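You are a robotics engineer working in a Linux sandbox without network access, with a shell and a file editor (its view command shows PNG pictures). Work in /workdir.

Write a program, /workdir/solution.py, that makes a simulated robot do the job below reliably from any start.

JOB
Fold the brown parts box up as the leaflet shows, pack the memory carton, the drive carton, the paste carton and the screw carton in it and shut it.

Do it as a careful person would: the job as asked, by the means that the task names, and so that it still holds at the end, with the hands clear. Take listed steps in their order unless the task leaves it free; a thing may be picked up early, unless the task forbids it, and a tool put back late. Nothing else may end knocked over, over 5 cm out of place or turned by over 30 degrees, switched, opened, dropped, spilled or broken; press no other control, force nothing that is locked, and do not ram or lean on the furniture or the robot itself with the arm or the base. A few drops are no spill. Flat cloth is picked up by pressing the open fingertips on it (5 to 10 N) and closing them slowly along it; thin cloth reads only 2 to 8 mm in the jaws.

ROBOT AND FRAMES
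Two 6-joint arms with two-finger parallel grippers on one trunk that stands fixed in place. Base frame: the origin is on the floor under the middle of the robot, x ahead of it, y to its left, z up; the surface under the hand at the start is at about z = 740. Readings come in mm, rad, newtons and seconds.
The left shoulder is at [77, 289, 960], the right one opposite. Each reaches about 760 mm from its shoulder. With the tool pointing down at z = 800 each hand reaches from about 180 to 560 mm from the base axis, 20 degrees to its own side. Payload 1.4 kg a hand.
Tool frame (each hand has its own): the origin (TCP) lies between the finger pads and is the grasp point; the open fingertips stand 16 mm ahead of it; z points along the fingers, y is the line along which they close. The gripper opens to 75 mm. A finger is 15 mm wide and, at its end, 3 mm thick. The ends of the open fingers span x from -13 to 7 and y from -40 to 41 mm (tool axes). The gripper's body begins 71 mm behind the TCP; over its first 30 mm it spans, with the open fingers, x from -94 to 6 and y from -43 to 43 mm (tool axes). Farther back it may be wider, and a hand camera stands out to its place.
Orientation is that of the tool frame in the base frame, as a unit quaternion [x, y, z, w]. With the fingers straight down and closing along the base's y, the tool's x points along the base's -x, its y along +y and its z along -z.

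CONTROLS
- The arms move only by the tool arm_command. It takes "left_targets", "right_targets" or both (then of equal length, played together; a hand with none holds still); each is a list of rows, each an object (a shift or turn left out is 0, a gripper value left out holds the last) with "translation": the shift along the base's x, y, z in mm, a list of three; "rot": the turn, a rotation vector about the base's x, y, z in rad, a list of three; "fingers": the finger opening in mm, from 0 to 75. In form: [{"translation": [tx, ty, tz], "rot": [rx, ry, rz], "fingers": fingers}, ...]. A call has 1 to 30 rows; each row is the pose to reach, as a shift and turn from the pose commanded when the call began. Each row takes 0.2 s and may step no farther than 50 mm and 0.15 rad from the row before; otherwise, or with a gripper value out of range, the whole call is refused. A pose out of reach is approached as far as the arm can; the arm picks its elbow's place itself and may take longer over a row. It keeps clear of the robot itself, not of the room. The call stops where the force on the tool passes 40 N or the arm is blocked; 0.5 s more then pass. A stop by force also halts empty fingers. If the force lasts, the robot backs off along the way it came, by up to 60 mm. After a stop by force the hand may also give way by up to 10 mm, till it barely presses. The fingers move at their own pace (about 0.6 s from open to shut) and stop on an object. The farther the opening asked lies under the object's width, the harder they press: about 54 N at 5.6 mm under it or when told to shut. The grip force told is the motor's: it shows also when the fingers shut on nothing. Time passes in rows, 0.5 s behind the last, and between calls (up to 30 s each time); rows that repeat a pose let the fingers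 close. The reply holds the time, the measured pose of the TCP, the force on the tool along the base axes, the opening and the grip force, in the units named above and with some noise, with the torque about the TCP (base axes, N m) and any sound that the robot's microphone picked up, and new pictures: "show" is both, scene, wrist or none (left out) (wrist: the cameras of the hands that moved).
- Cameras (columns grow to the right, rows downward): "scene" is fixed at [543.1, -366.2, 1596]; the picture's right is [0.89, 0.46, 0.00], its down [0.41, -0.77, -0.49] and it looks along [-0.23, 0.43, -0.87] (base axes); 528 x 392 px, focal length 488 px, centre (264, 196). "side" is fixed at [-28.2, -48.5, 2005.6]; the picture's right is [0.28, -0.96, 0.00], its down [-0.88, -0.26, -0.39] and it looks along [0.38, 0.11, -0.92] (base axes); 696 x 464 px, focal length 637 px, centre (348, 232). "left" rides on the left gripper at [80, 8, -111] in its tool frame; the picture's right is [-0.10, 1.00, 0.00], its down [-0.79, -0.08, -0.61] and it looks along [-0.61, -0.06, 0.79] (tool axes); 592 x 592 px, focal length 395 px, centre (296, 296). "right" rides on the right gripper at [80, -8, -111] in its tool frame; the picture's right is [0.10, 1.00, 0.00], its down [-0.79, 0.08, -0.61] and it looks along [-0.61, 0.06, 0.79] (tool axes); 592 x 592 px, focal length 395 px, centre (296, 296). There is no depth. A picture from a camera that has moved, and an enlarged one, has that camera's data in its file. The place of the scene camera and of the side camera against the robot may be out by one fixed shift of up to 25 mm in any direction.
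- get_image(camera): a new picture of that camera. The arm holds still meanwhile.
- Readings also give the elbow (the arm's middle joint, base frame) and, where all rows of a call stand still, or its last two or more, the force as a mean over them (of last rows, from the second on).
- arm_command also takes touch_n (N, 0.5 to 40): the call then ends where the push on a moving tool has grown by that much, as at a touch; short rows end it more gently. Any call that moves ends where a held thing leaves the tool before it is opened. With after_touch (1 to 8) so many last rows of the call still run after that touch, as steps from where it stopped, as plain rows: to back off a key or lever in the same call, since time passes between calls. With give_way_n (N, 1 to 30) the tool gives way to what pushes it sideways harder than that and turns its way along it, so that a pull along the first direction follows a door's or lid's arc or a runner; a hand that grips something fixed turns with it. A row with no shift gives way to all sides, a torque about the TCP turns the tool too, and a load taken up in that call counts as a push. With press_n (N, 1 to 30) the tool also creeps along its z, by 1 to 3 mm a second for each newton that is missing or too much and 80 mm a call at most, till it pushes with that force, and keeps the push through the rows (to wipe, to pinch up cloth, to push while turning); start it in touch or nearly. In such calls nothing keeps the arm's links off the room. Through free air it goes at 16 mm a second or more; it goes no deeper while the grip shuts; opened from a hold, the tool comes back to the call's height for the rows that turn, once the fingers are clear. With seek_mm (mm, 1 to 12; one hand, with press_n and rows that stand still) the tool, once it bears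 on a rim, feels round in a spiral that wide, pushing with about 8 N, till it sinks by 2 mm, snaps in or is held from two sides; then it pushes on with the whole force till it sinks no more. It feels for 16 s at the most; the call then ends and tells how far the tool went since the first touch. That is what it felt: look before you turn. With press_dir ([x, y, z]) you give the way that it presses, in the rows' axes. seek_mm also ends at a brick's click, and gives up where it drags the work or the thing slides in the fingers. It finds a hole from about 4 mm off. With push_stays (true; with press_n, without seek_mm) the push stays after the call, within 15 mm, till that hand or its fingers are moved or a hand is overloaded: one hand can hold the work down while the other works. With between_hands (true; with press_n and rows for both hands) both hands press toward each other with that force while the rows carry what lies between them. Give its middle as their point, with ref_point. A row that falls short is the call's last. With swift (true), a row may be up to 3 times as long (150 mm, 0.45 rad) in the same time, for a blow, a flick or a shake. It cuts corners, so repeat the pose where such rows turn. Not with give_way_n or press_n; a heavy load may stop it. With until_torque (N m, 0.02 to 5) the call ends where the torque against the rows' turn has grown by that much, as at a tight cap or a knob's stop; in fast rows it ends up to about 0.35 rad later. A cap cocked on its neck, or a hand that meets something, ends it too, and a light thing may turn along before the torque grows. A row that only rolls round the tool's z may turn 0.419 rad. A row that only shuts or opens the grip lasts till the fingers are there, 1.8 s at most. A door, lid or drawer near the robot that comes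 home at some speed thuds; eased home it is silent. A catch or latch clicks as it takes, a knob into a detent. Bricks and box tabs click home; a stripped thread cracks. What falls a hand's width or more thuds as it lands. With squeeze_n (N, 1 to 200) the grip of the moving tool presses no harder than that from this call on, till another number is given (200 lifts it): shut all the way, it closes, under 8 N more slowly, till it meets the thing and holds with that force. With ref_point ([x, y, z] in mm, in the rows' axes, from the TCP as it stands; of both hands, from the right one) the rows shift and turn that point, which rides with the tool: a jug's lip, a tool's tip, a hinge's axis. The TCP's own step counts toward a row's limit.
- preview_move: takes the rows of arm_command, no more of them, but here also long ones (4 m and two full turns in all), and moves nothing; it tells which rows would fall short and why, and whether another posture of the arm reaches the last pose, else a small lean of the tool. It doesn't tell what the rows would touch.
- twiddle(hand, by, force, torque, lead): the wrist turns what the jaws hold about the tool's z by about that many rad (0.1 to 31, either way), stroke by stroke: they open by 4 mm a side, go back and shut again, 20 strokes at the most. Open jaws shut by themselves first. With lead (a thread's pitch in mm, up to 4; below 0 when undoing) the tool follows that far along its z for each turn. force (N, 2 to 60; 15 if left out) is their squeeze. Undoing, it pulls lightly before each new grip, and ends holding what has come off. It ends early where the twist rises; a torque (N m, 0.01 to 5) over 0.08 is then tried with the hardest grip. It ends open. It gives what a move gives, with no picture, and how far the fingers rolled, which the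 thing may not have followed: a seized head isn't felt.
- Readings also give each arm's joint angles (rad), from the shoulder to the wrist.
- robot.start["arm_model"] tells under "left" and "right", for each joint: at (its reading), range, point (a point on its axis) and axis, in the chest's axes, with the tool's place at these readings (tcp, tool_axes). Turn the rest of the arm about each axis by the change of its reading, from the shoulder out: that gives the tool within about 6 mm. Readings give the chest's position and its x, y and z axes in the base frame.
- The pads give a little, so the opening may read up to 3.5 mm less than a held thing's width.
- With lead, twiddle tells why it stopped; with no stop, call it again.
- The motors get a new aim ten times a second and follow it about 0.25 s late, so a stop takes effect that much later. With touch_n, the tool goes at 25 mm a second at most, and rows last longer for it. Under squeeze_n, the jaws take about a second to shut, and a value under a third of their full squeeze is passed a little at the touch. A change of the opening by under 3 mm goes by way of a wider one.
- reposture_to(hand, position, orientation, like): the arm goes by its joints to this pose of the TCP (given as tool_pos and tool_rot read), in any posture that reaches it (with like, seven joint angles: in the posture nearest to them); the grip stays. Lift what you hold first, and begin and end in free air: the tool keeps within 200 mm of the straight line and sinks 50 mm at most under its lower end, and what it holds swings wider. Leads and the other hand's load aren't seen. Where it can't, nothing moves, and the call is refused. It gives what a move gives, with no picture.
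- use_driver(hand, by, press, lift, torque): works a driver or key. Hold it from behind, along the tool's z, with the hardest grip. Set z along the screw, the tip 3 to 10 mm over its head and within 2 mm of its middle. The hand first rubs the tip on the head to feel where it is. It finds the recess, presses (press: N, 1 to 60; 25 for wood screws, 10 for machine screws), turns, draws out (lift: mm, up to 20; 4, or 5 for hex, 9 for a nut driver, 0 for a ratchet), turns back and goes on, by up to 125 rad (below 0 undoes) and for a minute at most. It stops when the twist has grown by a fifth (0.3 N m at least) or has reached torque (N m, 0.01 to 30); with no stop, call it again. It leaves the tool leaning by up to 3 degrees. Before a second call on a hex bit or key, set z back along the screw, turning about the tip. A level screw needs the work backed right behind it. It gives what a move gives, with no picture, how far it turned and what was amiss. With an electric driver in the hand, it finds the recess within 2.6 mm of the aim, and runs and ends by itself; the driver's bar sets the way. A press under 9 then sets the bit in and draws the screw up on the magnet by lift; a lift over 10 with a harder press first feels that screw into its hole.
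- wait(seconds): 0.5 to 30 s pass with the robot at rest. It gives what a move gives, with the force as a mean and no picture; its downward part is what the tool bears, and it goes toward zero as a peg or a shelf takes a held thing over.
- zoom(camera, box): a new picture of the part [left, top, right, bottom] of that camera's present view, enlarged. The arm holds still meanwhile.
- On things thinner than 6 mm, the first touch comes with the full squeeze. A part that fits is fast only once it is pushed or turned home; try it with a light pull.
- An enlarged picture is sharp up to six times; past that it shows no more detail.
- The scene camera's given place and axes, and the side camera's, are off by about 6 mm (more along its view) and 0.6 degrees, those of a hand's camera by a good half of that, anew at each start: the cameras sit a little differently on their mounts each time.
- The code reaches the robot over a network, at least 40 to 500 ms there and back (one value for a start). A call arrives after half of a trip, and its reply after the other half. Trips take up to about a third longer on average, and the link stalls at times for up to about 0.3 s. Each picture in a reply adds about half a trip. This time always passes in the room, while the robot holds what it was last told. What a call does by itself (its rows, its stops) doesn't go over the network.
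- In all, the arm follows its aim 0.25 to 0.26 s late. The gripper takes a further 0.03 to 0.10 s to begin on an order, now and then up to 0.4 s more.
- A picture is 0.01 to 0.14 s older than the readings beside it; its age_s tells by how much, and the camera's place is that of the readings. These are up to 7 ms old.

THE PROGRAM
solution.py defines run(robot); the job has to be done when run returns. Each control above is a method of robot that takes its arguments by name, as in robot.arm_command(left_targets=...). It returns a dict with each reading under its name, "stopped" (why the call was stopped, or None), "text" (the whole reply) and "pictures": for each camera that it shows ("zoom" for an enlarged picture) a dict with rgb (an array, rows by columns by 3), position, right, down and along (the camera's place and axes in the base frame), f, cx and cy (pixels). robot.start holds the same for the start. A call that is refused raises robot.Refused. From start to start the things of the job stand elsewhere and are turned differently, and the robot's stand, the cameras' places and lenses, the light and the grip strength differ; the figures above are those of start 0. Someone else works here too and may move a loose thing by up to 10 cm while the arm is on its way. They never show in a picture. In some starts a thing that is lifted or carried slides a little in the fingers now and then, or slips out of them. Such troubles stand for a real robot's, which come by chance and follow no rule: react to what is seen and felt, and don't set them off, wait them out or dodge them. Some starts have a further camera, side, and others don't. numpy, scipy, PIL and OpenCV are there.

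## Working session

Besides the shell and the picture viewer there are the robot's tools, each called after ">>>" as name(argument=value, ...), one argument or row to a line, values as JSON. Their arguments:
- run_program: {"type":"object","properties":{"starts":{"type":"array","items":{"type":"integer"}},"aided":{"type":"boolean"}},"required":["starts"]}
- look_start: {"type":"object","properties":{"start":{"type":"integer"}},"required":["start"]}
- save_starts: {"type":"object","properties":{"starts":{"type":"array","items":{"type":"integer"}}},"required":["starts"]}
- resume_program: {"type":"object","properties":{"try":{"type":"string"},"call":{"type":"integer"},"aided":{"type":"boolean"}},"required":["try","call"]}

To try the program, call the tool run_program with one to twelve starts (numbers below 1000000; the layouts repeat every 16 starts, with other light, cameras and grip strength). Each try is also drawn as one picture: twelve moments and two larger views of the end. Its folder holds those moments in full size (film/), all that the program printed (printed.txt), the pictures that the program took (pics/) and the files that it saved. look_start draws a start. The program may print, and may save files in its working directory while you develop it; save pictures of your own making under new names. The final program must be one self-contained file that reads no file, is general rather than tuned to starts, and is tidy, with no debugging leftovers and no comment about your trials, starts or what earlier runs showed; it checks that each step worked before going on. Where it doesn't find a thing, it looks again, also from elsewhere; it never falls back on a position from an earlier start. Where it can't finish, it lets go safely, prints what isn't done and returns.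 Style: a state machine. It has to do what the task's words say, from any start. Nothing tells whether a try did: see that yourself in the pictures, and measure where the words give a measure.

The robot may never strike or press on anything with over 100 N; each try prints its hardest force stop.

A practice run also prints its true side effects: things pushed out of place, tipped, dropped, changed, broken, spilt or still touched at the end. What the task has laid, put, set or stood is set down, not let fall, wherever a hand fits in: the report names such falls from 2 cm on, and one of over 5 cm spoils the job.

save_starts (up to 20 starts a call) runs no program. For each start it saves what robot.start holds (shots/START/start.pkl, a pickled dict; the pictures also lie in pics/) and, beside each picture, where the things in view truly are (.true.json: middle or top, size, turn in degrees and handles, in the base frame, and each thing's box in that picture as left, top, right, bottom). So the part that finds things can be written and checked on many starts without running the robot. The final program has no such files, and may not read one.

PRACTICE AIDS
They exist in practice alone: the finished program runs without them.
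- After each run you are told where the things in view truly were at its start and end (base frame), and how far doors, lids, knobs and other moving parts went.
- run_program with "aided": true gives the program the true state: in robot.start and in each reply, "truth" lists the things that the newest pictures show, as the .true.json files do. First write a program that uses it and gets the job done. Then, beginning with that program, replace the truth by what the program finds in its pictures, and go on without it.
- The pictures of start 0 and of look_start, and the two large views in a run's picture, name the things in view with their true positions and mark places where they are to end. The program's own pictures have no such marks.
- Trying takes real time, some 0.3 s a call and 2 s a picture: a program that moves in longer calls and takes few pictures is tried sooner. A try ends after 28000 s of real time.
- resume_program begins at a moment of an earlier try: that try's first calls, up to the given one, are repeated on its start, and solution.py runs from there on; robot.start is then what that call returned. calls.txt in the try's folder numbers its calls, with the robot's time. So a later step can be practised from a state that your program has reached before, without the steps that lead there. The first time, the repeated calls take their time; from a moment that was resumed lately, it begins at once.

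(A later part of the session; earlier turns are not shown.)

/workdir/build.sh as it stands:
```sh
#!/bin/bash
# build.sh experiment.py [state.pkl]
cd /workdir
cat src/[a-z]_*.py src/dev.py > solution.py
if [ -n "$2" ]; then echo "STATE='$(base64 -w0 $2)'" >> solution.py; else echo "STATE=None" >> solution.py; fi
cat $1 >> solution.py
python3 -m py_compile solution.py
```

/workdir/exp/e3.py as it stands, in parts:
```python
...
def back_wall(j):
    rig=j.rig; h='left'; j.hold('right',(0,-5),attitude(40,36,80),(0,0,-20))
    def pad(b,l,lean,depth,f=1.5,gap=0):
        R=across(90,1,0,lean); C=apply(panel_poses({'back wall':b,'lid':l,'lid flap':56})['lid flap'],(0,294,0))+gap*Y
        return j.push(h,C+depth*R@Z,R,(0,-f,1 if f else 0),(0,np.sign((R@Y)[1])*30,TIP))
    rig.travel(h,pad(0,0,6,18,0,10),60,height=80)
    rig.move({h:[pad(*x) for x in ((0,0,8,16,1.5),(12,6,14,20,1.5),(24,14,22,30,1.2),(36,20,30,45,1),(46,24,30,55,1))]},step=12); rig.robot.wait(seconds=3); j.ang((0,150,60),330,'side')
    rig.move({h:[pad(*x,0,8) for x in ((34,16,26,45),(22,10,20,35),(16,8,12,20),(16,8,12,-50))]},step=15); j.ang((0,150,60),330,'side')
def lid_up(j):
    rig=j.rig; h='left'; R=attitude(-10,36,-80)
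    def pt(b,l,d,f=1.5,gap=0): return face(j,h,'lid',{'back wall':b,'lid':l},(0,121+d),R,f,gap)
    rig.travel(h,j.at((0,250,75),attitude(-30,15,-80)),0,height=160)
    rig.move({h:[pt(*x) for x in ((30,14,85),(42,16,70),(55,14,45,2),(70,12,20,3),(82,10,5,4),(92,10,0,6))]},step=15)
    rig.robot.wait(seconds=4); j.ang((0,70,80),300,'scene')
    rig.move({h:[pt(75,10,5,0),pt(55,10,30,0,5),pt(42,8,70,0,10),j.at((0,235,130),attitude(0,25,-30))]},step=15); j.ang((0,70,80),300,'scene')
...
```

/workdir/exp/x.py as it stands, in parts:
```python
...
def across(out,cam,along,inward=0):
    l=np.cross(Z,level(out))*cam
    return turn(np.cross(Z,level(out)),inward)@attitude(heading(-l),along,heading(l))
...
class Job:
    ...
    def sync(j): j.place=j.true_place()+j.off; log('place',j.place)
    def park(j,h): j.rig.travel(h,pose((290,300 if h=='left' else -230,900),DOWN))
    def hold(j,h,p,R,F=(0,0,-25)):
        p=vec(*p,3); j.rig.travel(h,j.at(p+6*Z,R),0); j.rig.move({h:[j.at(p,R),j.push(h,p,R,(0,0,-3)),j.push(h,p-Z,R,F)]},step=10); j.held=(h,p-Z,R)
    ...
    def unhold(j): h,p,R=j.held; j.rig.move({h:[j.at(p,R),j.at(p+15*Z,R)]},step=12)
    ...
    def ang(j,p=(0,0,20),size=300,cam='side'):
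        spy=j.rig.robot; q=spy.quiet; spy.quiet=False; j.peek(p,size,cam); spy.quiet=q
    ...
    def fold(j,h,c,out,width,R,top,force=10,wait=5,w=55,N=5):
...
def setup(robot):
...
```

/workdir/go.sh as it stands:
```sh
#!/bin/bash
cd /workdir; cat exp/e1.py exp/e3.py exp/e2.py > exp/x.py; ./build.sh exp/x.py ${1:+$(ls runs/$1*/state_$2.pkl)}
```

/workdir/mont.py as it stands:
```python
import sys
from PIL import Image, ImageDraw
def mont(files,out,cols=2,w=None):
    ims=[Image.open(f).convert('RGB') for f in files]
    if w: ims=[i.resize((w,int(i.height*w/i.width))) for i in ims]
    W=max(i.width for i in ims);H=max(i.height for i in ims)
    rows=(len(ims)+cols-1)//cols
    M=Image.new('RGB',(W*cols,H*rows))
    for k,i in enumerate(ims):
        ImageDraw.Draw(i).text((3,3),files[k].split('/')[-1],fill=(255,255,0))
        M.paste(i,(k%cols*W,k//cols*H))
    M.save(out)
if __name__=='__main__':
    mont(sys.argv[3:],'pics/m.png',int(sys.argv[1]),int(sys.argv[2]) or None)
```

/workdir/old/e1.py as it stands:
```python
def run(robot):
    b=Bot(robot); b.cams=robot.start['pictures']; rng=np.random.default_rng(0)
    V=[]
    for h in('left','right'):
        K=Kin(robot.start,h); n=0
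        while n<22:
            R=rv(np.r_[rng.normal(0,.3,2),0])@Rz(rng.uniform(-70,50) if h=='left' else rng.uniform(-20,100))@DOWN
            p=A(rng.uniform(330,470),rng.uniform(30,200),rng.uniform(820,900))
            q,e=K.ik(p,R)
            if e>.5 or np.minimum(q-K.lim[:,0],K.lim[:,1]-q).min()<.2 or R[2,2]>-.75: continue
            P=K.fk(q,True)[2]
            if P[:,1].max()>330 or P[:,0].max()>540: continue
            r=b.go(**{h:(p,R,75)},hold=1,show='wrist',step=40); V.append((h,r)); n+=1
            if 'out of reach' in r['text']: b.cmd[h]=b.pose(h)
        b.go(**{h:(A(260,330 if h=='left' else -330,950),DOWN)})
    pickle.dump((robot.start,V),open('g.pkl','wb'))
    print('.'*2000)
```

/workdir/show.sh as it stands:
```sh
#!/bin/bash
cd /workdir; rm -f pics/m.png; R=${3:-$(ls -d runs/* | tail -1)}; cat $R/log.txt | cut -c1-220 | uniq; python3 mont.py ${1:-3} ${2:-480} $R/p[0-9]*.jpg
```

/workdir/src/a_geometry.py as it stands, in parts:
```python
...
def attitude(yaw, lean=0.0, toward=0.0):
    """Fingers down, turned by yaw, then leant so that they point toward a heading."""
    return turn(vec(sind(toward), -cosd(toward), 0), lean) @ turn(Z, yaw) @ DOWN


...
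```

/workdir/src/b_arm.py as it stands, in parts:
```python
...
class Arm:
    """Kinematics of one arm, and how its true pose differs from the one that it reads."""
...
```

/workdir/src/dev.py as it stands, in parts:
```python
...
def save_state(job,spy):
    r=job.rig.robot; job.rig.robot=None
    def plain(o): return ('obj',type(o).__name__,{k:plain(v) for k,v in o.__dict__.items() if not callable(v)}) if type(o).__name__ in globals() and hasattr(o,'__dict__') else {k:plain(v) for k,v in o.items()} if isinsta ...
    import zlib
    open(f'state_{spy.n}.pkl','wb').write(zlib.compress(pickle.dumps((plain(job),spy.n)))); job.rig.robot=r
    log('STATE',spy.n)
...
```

>>> resume_program(
  try="058_start3",
  call=345,
  aided=true,
)

```text
start 3: the program ran to its end; ended at 756 s after 54 calls; force stops 0; side effects: none; picture: runs/061_start3/film.png
truly, at the start (base frame, mm): brown parts box middle [459.0, 149.0, 741.0], turned -1.0 degrees; memory carton middle [562.0, -151.0, 749.0], turned 95.0 degrees; brown parts box inside top [459.0, 151.0, 743.0], turned -1.0 degrees; drive carton middle [674.0, -203.0, 749.0], turned 27.0 degrees; paste carton middle [597.0, -272.0, 750.0], turned 3.0 degrees; screw carton middle [416.0, -141.0, 750.0], turned 48.0 degrees; yellow tray middle [455.0, -330.0, 752.0], turned -90.0 degrees; brown parts box left side middle [347.0, 151.0, 741.0], turned to -0.0 degrees (shut 90.0, open 0.0); brown parts box left front ear middle [346.0, 53.0, 741.0], turned to -0.0 degrees (shut 90.0, open 0.0); thumb screw middle [433.0, -440.0, 789.0], turned -90.0 degrees; brown parts box left back ear middle [349.0, 247.0, 741.0], turned to 0.0 degrees (shut 90.0, open 0.0); brown parts box front wall middle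 [457.0, 53.0, 741.0], turned to -0.0 degrees (shut 90.0, open 0.0); thumb screw middle [517.0, -440.0, 789.0], turned -90.0 degrees; brown parts box inner wall middle [457.0, -2.0, 741.0], turned to 0.0 degrees (shut 90.0, open 0.0); brown parts box wall top middle [457.0, 25.0, 741.0], turned to -0.0 degrees (shut 90.0, open 0.0); cracked fan middle [565.0, -335.0, 747.0], turned -82.0 degrees
truly, at the end (base frame, mm): brown parts box middle [436.0, 47.0, 741.0], turned 0.0 degrees; memory carton middle [562.0, -151.0, 749.0], turned 95.0 degrees; brown parts box inside top [436.0, 49.0, 743.0], turned 0.0 degrees; drive carton middle [674.0, -203.0, 749.0], turned 27.0 degrees; paste carton middle [597.0, -272.0, 750.0], turned 3.0 degrees; screw carton middle [416.0, -141.0, 750.0], turned 48.0 degrees; brown parts box left lid wing middle [357.0, 238.0, 760.0], turned to 97.2 degrees (shut 90.0, open 0.0); brown parts box lid flap middle [437.0, 321.0, 745.0], turned to 9.9 degrees (shut 90.0, open 0.0); brown parts box lid middle [436.0, 235.0, 742.0], turned to -0.0 degrees (shut 90.0, open 0.0); brown parts box left back ear middle [377.0, 116.0, 765.0], turned to 90.0 degrees (shut 90.0, open 0.0); yellow tray middle [455.0, -330.0, 752.0], turned -90.0 degrees; brown parts box back wall middle [436.0, 144.0, 742.0], turned to 0.0 degrees (shut 90.0, open 0.0); brown parts box left front ear middle [379.0, -21.0, 765.0], turned to 89.6 degrees (shut 90.0, open 0.0); brown parts box right lid wing middle [517.0, 237.0, 760.0], turned to 95.2 degrees (shut 90.0, open 0.0); brown parts box wall top middle [435.0, -21.0, 791.0], turned to 80.1 degrees (shut 90.0, open 0.0); thumb screw middle [433.0, -440.0, 789.0], turned -90.0 degrees
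truly, parts that move: brown parts box left side turns from 90 (shut) to 0 (open) degrees: -0 at the start, -0 to 91.6 on the way, 91.4 at the end; brown parts box left front ear turns from 90 (shut) to 0 (open) degrees: -0 at the start, -0 to 89.6 on the way, 89.6 at the end; brown parts box left back ear turns from 90 (shut) to 0 (open) degrees: 0 at the start, 0 to 99.1 on the way, 90 at the end; brown parts box front wall turns from 90 (shut) to 0 (open) degrees: -0 at the start, -0 to 89.6 on the way, 89.5 at the end; brown parts box inner wall turns from 90 (shut) to 0 (open) degrees: 0 at the start, 0 to 100 on the way, 99 at the end; brown parts box wall top turns from 90 (shut) to 0 (open) degrees: -0 at the start, -0 to 80.5 on the way, 80.1 at the end; brown parts box back wall turns from 90 (shut) to 0 (open) degrees: 0.4 at the start, -0.9 to 0.4 on the way, 0 at the end; brown parts box right back ear turns from 90 (shut) to 0 (open) degrees: 90.7 at the start, 90.2 to 99.2 on the way, 90.6 at the end
```

```bash
cd /workdir; ./show.sh 5 320
```

```text
dz -1.0 [ -1.  272.6  27.8] 1.0
 #353 T LS=92 RS=92 LB=90 RB=99 IW=99 FL=10 LW=56 RW=48 (436,64,741,1,0)
 #355 T LS=92 RS=92 LB=90 RB=99 IW=99 FL=10 LW=56 RW=48 (436,64,741,1,0)
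 #359 T LS=92 RS=92 LB=90 RB=99 IW=99 FL=10 LW=166 RW=48 (436,64,741,1,0)
 #368 T LS=91 RS=92 LF=90 LB=90 RB=91 FL=10 LW=97 RW=163 (437,64,742,1,0)
 #373 T LS=91 LF=90 LB=90 FL=10 LW=97 RW=95 (437,64,742,1,0)
place [434.9  64.2   1.2]
place [433.9  48.2  -0.5]
STATE 380
 #386 T LS=91 RS=92 LF=90 LB=90 RB=91 FW=90 WT=80 IW=99 (435,47,741,0,0)
 #388 T LS=91 RS=92 LF=90 LB=90 RB=91 FW=90 WT=80 IW=99 FL=10 (435,47,741,0,0)
 #392 T LS=91 RS=92 LF=90 LB=90 RB=91 FW=90 WT=80 IW=99 (436,47,741,0,0)
 #394 T LS=91 RS=92 LF=90 LB=90 RB=91 FW=90 WT=80 IW=99 FL=10 (436,47,741,0,0)
 #398 T LF=90 LB=90 WT=80 FL=10 LW=97 RW=95 (436,47,741,0,0)
place [433.9  47.2   0.1]
STATE 399
```

View /workdir/pics/m.png

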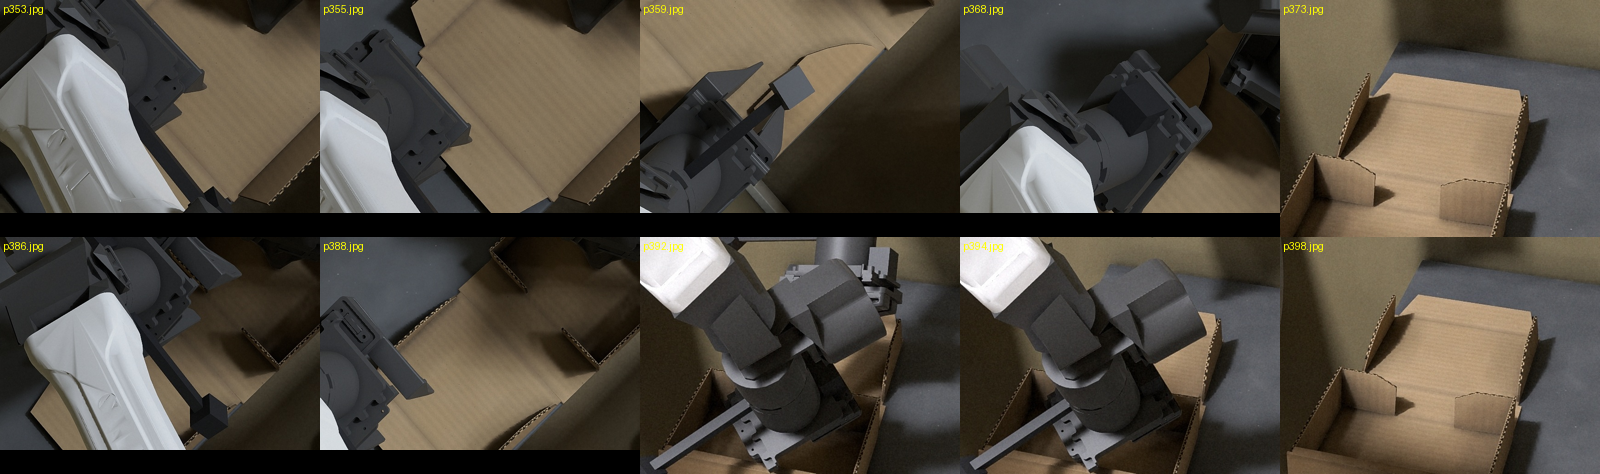

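```bash
cd /workdir; sed -n '1,/step=16)/p' exp/e2.py >> exp/e3.py; cat > exp/e2.py <<'E'
def run(robot):
    Arm.WALL=385
    j,spy=setup(robot); rig=j.rig; spy.quiet=True
    j.hold('right',(0,160),attitude(20,45,90),(0,0,-25))
    j.fold('left',(0,253),90,41,across(90,1,0,7),100,5,2,w=58)
    j.park('left'); j.unhold(); j.sync(); save_state(j,spy)
    back_wall(j); lid_up(j); j.park('left'); j.unhold(); j.park('right'); j.ang((0,100,60),300,'scene'); j.sync(); save_state(j,spy)
E
./go.sh 061 399; python3 dry.py
```

```text
dry ok 432
```

>>> resume_program(
  try="061_start3",
  call=399,
  aided=true,
)

```text
start 3: the program ran to its end; ended at 824 s after 34 calls; force stops 0; side effects: none; picture: runs/062_start3/film.png
truly, at the start (base frame, mm): brown parts box middle [459.0, 149.0, 741.0], turned -1.0 degrees; memory carton middle [562.0, -151.0, 749.0], turned 95.0 degrees; brown parts box inside top [459.0, 151.0, 743.0], turned -1.0 degrees; drive carton middle [674.0, -203.0, 749.0], turned 27.0 degrees; paste carton middle [597.0, -272.0, 750.0], turned 3.0 degrees; screw carton middle [416.0, -141.0, 750.0], turned 48.0 degrees; yellow tray middle [455.0, -330.0, 752.0], turned -90.0 degrees; brown parts box left side middle [347.0, 151.0, 741.0], turned to -0.0 degrees (shut 90.0, open 0.0); brown parts box left front ear middle [346.0, 53.0, 741.0], turned to -0.0 degrees (shut 90.0, open 0.0); thumb screw middle [433.0, -440.0, 789.0], turned -90.0 degrees; brown parts box left back ear middle [349.0, 247.0, 741.0], turned to 0.0 degrees (shut 90.0, open 0.0); brown parts box front wall middle [457.0, 53.0, 741.0], turned to -0.0 degrees (shut 90.0, open 0.0); thumb screw middle [517.0, -440.0, 789.0], turned -90.0 degrees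; brown parts box inner wall middle [457.0, -2.0, 741.0], turned to 0.0 degrees (shut 90.0, open 0.0); brown parts box wall top middle [457.0, 25.0, 741.0], turned to -0.0 degrees (shut 90.0, open 0.0); cracked fan middle [565.0, -335.0, 747.0], turned -82.0 degrees
truly, at the end (base frame, mm): brown parts box middle [437.0, 39.0, 742.0], turned -4.0 degrees; memory carton middle [562.0, -151.0, 749.0], turned 95.0 degrees; brown parts box inside top [437.0, 41.0, 743.0], turned -4.0 degrees; drive carton middle [674.0, -203.0, 749.0], turned 27.0 degrees; paste carton middle [597.0, -272.0, 750.0], turned 3.0 degrees; screw carton middle [416.0, -141.0, 750.0], turned 48.0 degrees; brown parts box left lid wing middle [366.0, 186.0, 810.0], turned to 97.2 degrees (shut 90.0, open 0.0); brown parts box lid flap middle [448.0, 225.0, 873.0], turned to 46.5 degrees (shut 90.0, open 0.0); brown parts box lid middle [446.0, 195.0, 798.0], turned to 57.7 degrees (shut 90.0, open 0.0); brown parts box left back ear middle [383.0, 111.0, 765.0], turned to 90.0 degrees (shut 90.0, open 0.0); yellow tray middle [455.0, -330.0, 752.0], turned -90.0 degrees; brown parts box wall top middle [433.0, -29.0, 791.0], turned to 80.1 degrees (shut 90.0, open 0.0); brown parts box back wall middle [443.0, 135.0, 742.0], turned to -0.0 degrees (shut 90.0, open 0.0); brown parts box right lid wing middle [526.0, 176.0, 810.0], turned to 95.2 degrees (shut 90.0, open 0.0); brown parts box front wall middle [432.0, -33.0, 766.0], turned to 89.5 degrees (shut 90.0, open 0.0); thumb screw middle [433.0, -440.0, 789.0], turned -90.0 degrees
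truly, parts that move: brown parts box left side turns from 90 (shut) to 0 (open) degrees: -0 at the start, -0 to 91.5 on the way, 91.3 at the end; brown parts box left front ear turns from 90 (shut) to 0 (open) degrees: -0 at the start, -0 to -0 on the way, -0 at the end; brown parts box left back ear turns from 90 (shut) to 0 (open) degrees: 0 at the start, 0 to 135.2 on the way, 90 at the end; brown parts box front wall turns from 90 (shut) to 0 (open) degrees: -0 at the start, -0 to 89.6 on the way, 89.5 at the end; brown parts box inner wall turns from 90 (shut) to 0 (open) degrees: 0 at the start, 0 to 100 on the way, 98.9 at the end; brown parts box wall top turns from 90 (shut) to 0 (open) degrees: -0 at the start, -0 to 80.5 on the way, 80.1 at the end; brown parts box back wall turns from 90 (shut) to 0 (open) degrees: -0.1 at the start, -0.9 to 6.2 on the way, -0 at the end; brown parts box lid turns from 90 (shut) to 0 (open) degrees: 0.1 at the start, -0 to 113.6 on the way, 57.7 at the end
```

```bash
cd /workdir; ./show.sh 5 320
```

```text
dz -1.4 [  0.  281.1  26.9] 9.6
 #409 T LS=91 RS=92 LB=90 RB=91 IW=99 FL=107 LW=97 RW=95 (436,48,742,0,0)
 #411 T LS=91 RS=92 LB=90 RB=91 IW=99 FL=58 LW=97 RW=95 (436,48,742,0,0)
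place [433.9  48.2  -0.5]
STATE 414
 #420 T LS=91 RS=92 LB=90 RB=91 FW=90 WT=80 IW=99 BW=6 LID=82 FL=75 (436,47,741,0,0)
 #422 T LS=91 RS=92 LB=90 RB=91 FW=90 WT=80 IW=99 LID=36 FL=59 (436,47,741,0,0)
 #426 T LS=91 RS=92 LB=135 FW=90 WT=80 IW=99 BW=3 LID=114 FL=46 LW=109 (435,25,741,-4,0)
 #428 T LS=91 RS=92 LB=90 RB=91 FW=90 WT=80 IW=99 LID=61 FL=46 (435,26,741,-4,0)
 #432 T LB=90 FW=90 WT=80 LID=58 FL=46 LW=97 RW=95 (437,39,742,-4,0)
place [434.9  39.2  -3.3]
STATE 433
```

```bash
cd /workdir && ls && wc -l src/*.py exp/*.py *.py *.sh
```

```text
__pycache__
an.py
an2.py
build.sh
dry.py
exp
fits.pkl
go.sh
lay.py
lib.py
mont.py
old
pics
rect.py
runs
s2.py
s3.py
shots
show.sh
solution.py
src
srch.py
start0
   125 src/a_geometry.py
   236 src/b_arm.py
    84 src/c_view.py
   192 src/d_box.py
    67 src/dev.py
   132 exp/e1.py
     7 exp/e2.py
    52 exp/e3.py
    13 exp/keep.py
    29 exp/roll1.py
   191 exp/x.py
    30 an.py
     8 an2.py
    25 dry.py
    19 lay.py
     4 lib.py
    14 mont.py
    22 rect.py
    22 s2.py
    43 s3.py
   896 solution.py
    28 srch.py
     7 build.sh
     2 go.sh
     2 show.sh
  2250 total
```

```bash
cd /workdir && cat src/a_geometry.py src/b_arm.py
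```

```text
"""Fold the brown parts box, pack the four cartons in it and shut it.

Lengths are in mm and angles in degrees, except joint angles and rotation vectors (rad).
A pose is a 4 x 4 matrix. "World" is the base frame with the table top at z = TABLE_Z.
"""
import math

import cv2
import numpy as np
from scipy.spatial.transform import Rotation

TABLE_Z = 740.0
TIP = 16.0  # the fingertips stand this far ahead of the TCP
FINGERTIPS = (0.0, 0.0, TIP)
HANDS = ("left", "right")
X, Y, Z = np.eye(3)
DOWN = np.diag([-1.0, 1.0, -1.0])


class Trouble(Exception):
    """A step could not be done or did not have its effect."""


# ---------------------------------------------------------------- geometry

def vec(*values):
    return np.array(values, float)


def unit(v):
    v = np.asarray(v, float)
    return v / (np.linalg.norm(v, axis=-1, keepdims=True) + 1e-12)


def sind(angle):
    return np.sin(np.radians(angle))


def cosd(angle):
    return np.cos(np.radians(angle))


def wrap(angle, period=360.0):
    return (angle + period / 2) % period - period / 2


def from_rotvec(v):
    return cv2.Rodrigues(np.array(v, float))[0]


def to_rotvec(rot):
    return Rotation.from_matrix(rot).as_rotvec()


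def angle_of(m):
    return math.degrees(math.acos(max(-1.0, min(1.0, (np.trace(m[:3, :3]) - 1) / 2))))


def turn(axis, angle):
    return from_rotvec(unit(axis) * np.radians(angle))


def pose(position=(0, 0, 0), rot=np.eye(3)):
    m = np.eye(4)
    m[:3, :3] = rot
    m[:3, 3] = position
    return m


def inverse(m):
    return pose(-m[:3, :3].T @ m[:3, 3], m[:3, :3].T)


def apply(m, points):
    return np.asarray(points, float) @ m[:3, :3].T + m[:3, 3]


def about(point, rot):
    """The pose that turns space by rot about a point."""
    point = np.asarray(point, float)
    return pose(point - rot @ point, rot)


def nudge(six):
    """A pose from a shift and a rotation vector in degrees."""
    return pose(six[:3], from_rotvec(np.radians(six[3:6])))


def on_table(x, y, yaw):
    return pose((x, y, TABLE_Z), turn(Z, yaw))


def heading(v):
    return float(np.degrees(np.arctan2(v[1], v[0])))


def blend(a, b, share):
    rot = from_rotvec(share * to_rotvec(b[:3, :3] @ a[:3, :3].T)) @ a[:3, :3]
    return pose(a[:3, 3] + share * (b[:3, 3] - a[:3, 3]), rot)


def attitude(yaw, lean=0.0, toward=0.0):
    """Fingers down, turned by yaw, then leant so that they point toward a heading."""
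    return turn(vec(sind(toward), -cosd(toward), 0), lean) @ turn(Z, yaw) @ DOWN


def tip_at(point, rot, spot=FINGERTIPS):
    """The tool pose that puts a spot of the tool (by default the fingertips) on a point."""
    return pose(np.asarray(point, float) - rot @ np.asarray(spot, float), rot)


def lowest_tip(tool, width=0.0):
    """The height of the lowest corner of the fingers' ends."""
    return apply(tool, block((-4, 4), (-width / 2 - 3, width / 2 + 3), (TIP,)))[:, 2].min()


def block(xs, ys, zs):
    return np.array([(x, y, z) for x in xs for y in ys for z in zs], float)


def jacobian(function, x, step=0.01):
    value = function(x)
    return value, np.array([(function(x + step * e) - value) / step for e in np.eye(len(x))]).T


# ---------------------------------------------------------------- arms

class Arm:
    """Kinematics of one arm, and how its true pose differs from the one that it reads."""

    JOINTS = [0, 1, 3, 4, 5, 6]
    # Spread of the errors: joint offsets, base shift, camera mount, sag under the arm's weight.
    SPREAD = vec(0.7, 0.7, 0.7, 3, 3, 3, 20, 20, 12, 3, 3, 6, 0.4, 0.4, 0.4, 0.5, 0.5, 0.5)
    STIFFNESS = vec(350, 400, 330, 13, 13.5, 9)  # of the joints, N m / rad
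    SHOULDER, UPPER, FORE, CRANK, WRIST = 20.0, 264.0, 252.3, 0.2402, 73.9
    HAND = vec(44.0, 0.0, 166.3)  # the TCP as seen from the middle of the wrist
    WALL = 372.0  # the wrist goes no farther left than this, where the room's wall may be near

    def __init__(self, side, start):
        model = start["arm_model"][side]
        points = np.array(model["point"]) + start["chest position"]
        self.side = side
        self.base = np.round(vec(*points[0, :2], points[1, 2]))
        self.limits = np.array(model["range"])[self.JOINTS]
        self.errors = np.zeros(len(self.SPREAD))
        self.note(start)
        self.home = self.commanded = self.reading
        self.opening = self.width
        self.doubt = 0.0  # how little the commanded pose is known, after a call was cut short
        self.mount = inverse(self.reading) @ camera_pose(start["pictures"][side])

    def note(self, reply):
        side = self.side
        self.reading = pose(reply[side + "_tool_pos"],
                            Rotation.from_quat(reply[side + "_tool_rot"]).as_matrix())
        self.force = np.array(reply[side + "_force"])
        self.width = reply[side + "_grip_width"]

    def skeleton(self, q):
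        """The places of shoulder, elbow, wrist pitch and wrist, and the tool's pose."""
        out = vec(math.cos(q[0]), -math.sin(q[0]), 0)
        across = vec(-out[1], out[0], 0)
        pitch = q[1] + q[2] + q[3]
        points = [self.base + self.SHOULDER * out]
        for length, angle in ((self.UPPER, q[1]), (self.FORE, q[1] + q[2] - self.CRANK), (self.WRIST, pitch)):
            link = math.sin(angle) * out + math.cos(angle) * Z
            points.append(points[-1] + length * link)
        x = math.cos(pitch) * out - math.sin(pitch) * Z
        y = math.sin(q[4]) * across + math.cos(q[4]) * link
        z = math.sin(q[4]) * link - math.cos(q[4]) * across
        rot = np.array([math.cos(q[5]) * x - math.sin(q[5]) * y, math.sin(q[5]) * x + math.cos(q[5]) * y, z]).T
        return np.array(points), pose(points[-1] + rot @ self.HAND, rot)

    def forward(self, q):
        return self.skeleton(q)[1]

    def joints(self, tool):
        """Joint angles for a tool pose; beyond its reach the arm is stretched out."""
        x, _, z = tool[:3, :3].T
        wrist = apply(tool, -self.HAND) - self.base
        out = unit(wrist * (1, 1, 0))
        pitch = math.atan2(z @ out, z[2]) % (2 * np.pi)
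        ahead = wrist @ out - self.SHOULDER - self.WRIST * math.sin(pitch)
        up = wrist[2] - self.WRIST * math.cos(pitch)
        bend = (ahead ** 2 + up ** 2 - self.UPPER ** 2 - self.FORE ** 2) / (2 * self.UPPER * self.FORE)
        bend = math.acos(max(-1.0, min(1.0, bend)))
        lift = math.atan2(ahead, up) - math.atan2(self.FORE * math.sin(bend),
                                                  self.UPPER + self.FORE * math.cos(bend))
        unrolled = math.cos(pitch) * out - math.sin(pitch) * Z
        return vec(-math.atan2(out[1], out[0]), lift, bend + self.CRANK, pitch - lift - bend - self.CRANK,
                   math.acos(max(-1.0, min(1.0, z[0] * out[1] - z[1] * out[0]))),
                   math.atan2(tool[:3, 1] @ unrolled, x @ unrolled))

    def offsets(self, q, errors):
        hand = (self.WRIST + 36 * math.sin(q[4])) * math.sin(q[1] + q[2] + q[3])
        fore = hand + self.FORE * math.sin(q[1] + q[2] - self.CRANK)
        levers = vec((fore + self.UPPER * math.sin(q[1])) / 400, fore / 300, hand / 150)
        return np.radians(errors[:6] + vec(0, *(errors[15:18] * levers), 0, 0))

    def true_pose(self, q, errors=None):
        """Where the tool truly is when the joints read q."""
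        errors = self.errors if errors is None else errors
        return pose(errors[6:9]) @ self.forward(q + self.offsets(q, errors))

    def joints_for(self, target):
        """The joint readings that put the tool at a true pose."""
        q = self.joints(pose(-self.errors[6:9]) @ target)
        return q - self.offsets(q - np.radians(self.errors[:6]), self.errors)

    def room(self, target):
        """How far the joints stay from their ends at a true pose; below 0 it is out of reach."""
        read = self.joints_for(target)
        both = np.array([read, read + self.offsets(read, self.errors)])
        return min((both - self.limits[:, 0]).min(), (self.limits[:, 1] - both).min(), both[:, 2].min() - 0.42,
                   (self.WALL - apply(target, -self.HAND)[1]) / 200)

    def slopes(self, q, spot):
        """How a spot of the tool moves with each joint."""
        return jacobian(lambda angles: apply(self.forward(angles), spot), q, 1e-4)[1]

    def pushing(self, target, force, spot=FINGERTIPS):
        """The pose to ask for so that a spot of the tool, held up at target, pushes with a force."""
        q = self.joints_for(target)
        give = np.asarray(force, float) @ self.slopes(q, spot) / 1000 / self.STIFFNESS
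        return target @ inverse(self.forward(q)) @ self.forward(q + give)

    @property
    def actual(self):
        return self.true_pose(self.joints(self.reading))

    @property
    def aim(self):
        return self.true_pose(self.joints(self.commanded))


class Rig:
    """Moves the hands through true poses and takes the pictures."""

    def __init__(self, robot):
        self.robot = robot
        self.arms = {side: Arm(side, robot.start) for side in HANDS}
        self.scene = robot.start["pictures"]["scene"]
        self.scene_fix = np.eye(4)
        self.heard = ""

    def rows(self, ways, step, swing):
        """Cut ways into rows of (pose as read, opening). A waypoint is a pose, an opening or both."""
        arms = self.arms
        now = {side: (arms[side].aim, arms[side].opening) for side in ways}
        rows = {side: [] for side in ways}
        for index in range(max(map(len, ways.values()))):
            goals, count = {}, 1
            for side, way in ways.items():
                target, opening = now[side]
                point = way[index] if index < len(way) else ()
                for item in point if isinstance(point, tuple) else (point,):
                    if np.ndim(item):
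                        target = item
                    else:
                        opening = float(item)
                goals[side] = target, opening
                change = inverse(now[side][0]) @ target
                count = max(count, np.linalg.norm(change[:3, 3]) / step, angle_of(change) / swing)
            count = math.ceil(count - 1e-6)
            for side, (target, opening) in goals.items():
                for k in range(1, count + 1):
                    between = blend(now[side][0], target, k / count)
                    if arms[side].room(between) < min(0.0, arms[side].room(now[side][0]) - 1e-3):
                        raise Trouble(f"the {side} hand can't reach {np.round(target[:3, 3])}")
                    rows[side].append((arms[side].forward(arms[side].joints_for(between)), opening))
            now = goals
        return rows

    def move(self, ways, step=35.0, swing=7.5, rest=0, **options):
        """Play the hands' ways together. Returns whether they ran to their ends."""
        rows = self.rows(ways, step, swing)
        rows = {side: way + way[-1:] * rest for side, way in rows.items()}
        for first in range(0, len(next(iter(rows.values()))), 30):
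            if not self.send({side: way[first:first + 30] for side, way in rows.items()}, options):
                return False
        return True

    def send(self, rows, options):
        call = dict(options)
        for side, way in rows.items():
            origin = self.arms[side].commanded
            call[side + "_targets"] = [
                {"translation": (target[:3, 3] - origin[:3, 3]).tolist(),
                 "rot": to_rotvec(target[:3, :3] @ origin[:3, :3].T).tolist(),
                 "fingers": float(np.clip(opening, 0, 75))} for target, opening in way]
        reply = self.robot.arm_command(**call)
        self.heard += reply["text"]
        whole = not reply["stopped"] and "out of reach" not in reply["text"]
        for side, arm in self.arms.items():
            arm.note(reply)
            if side in rows:
                arm.commanded, arm.opening = rows[side][-1]
            if reply["stopped"] or (side in rows and not whole):
                arm.commanded, arm.doubt = arm.reading, 1.0
        return whole

    def swing_way(self, side, begin, end):
        """Poses from one to another with the joints turning evenly, the tips no lower than the ends."""
        arm = self.arms[side]
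        first, last = arm.joints_for(begin), arm.joints_for(end)
        lowest = min(apply(begin, FINGERTIPS)[2], apply(end, FINGERTIPS)[2])
        for count in range(1, 90):
            way = [arm.true_pose(q) for q in np.linspace(first, last, count + 1)]
            changes = [inverse(a) @ b for a, b in zip(way, way[1:])]
            if all(np.linalg.norm(c[:3, 3]) < 33 and angle_of(c) < 7.4 for c in changes):
                break
        raised = [pose(Z * max(0.0, lowest - apply(p, FINGERTIPS)[2])) @ p for p in way]
        return [a if arm.room(a) >= 0 else b for a, b in zip(raised, way)][1:]

    def travel(self, side, target, opening=None, height=75.0):
        """Rise to a height over the table, cross over and come down to a pose in free air."""
        arm = self.arms[side]

        def above(low):
            high = pose(Z * max(0.0, TABLE_Z + height - apply(low, FINGERTIPS)[2])) @ low
            outward = np.cross(high[:3, 3] - arm.base, Z)
            for lean in range(0, 40, 3):
                leant = about(apply(high, FINGERTIPS), turn(outward, lean)) @ high
                if arm.room(leant) >= min(0.05, arm.room(low)):
                    return leant
            return high

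        begin, end = above(arm.aim), above(target)
        opening = arm.opening if opening is None else opening
        way = [begin] + [(p, opening) for p in self.swing_way(side, begin, end)] + [target]
        if not self.move({side: way}):
            raise Trouble(f"the {side} hand was stopped on its way")
        if arm.doubt > 0.2:
            arm.commanded = blend(arm.commanded, arm.reading, arm.doubt)
            arm.doubt /= 1 + arm.doubt

    def hand_view(self, side):
        arm = self.arms[side]
        picture = self.robot.get_image(camera=side)["pictures"][side]
        arm.reading = camera_pose(picture) @ inverse(arm.mount)
        view = View(picture, arm.actual @ arm.mount @ nudge(arm.errors[9:15]), side)
        view.hide_robot(self.arms)
        return view

    def scene_view(self, centre=None, size=None):
        """The scene camera's picture, or an enlarged part of it, size wide around a point."""
        where = camera_pose(self.scene) @ self.scene_fix
        if centre is None:
            picture = self.robot.get_image(camera="scene")["pictures"]["scene"]
        else:
            whole = vec(*self.scene["rgb"].shape[1::-1])
            pixel, depth = View(self.scene, where).project(centre)
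            half = whole / 2 * min(1.0, size * self.scene["f"] / depth / whole[1])
            pixel = np.clip(pixel, half, whole - half)
            box = [int(round(v)) for v in (*(pixel - half), *(pixel + half))]
            picture = self.robot.zoom(camera="scene", box=box)["pictures"]["zoom"]
        view = View(picture, where)
        view.hide_robot(self.arms)
        return view
```

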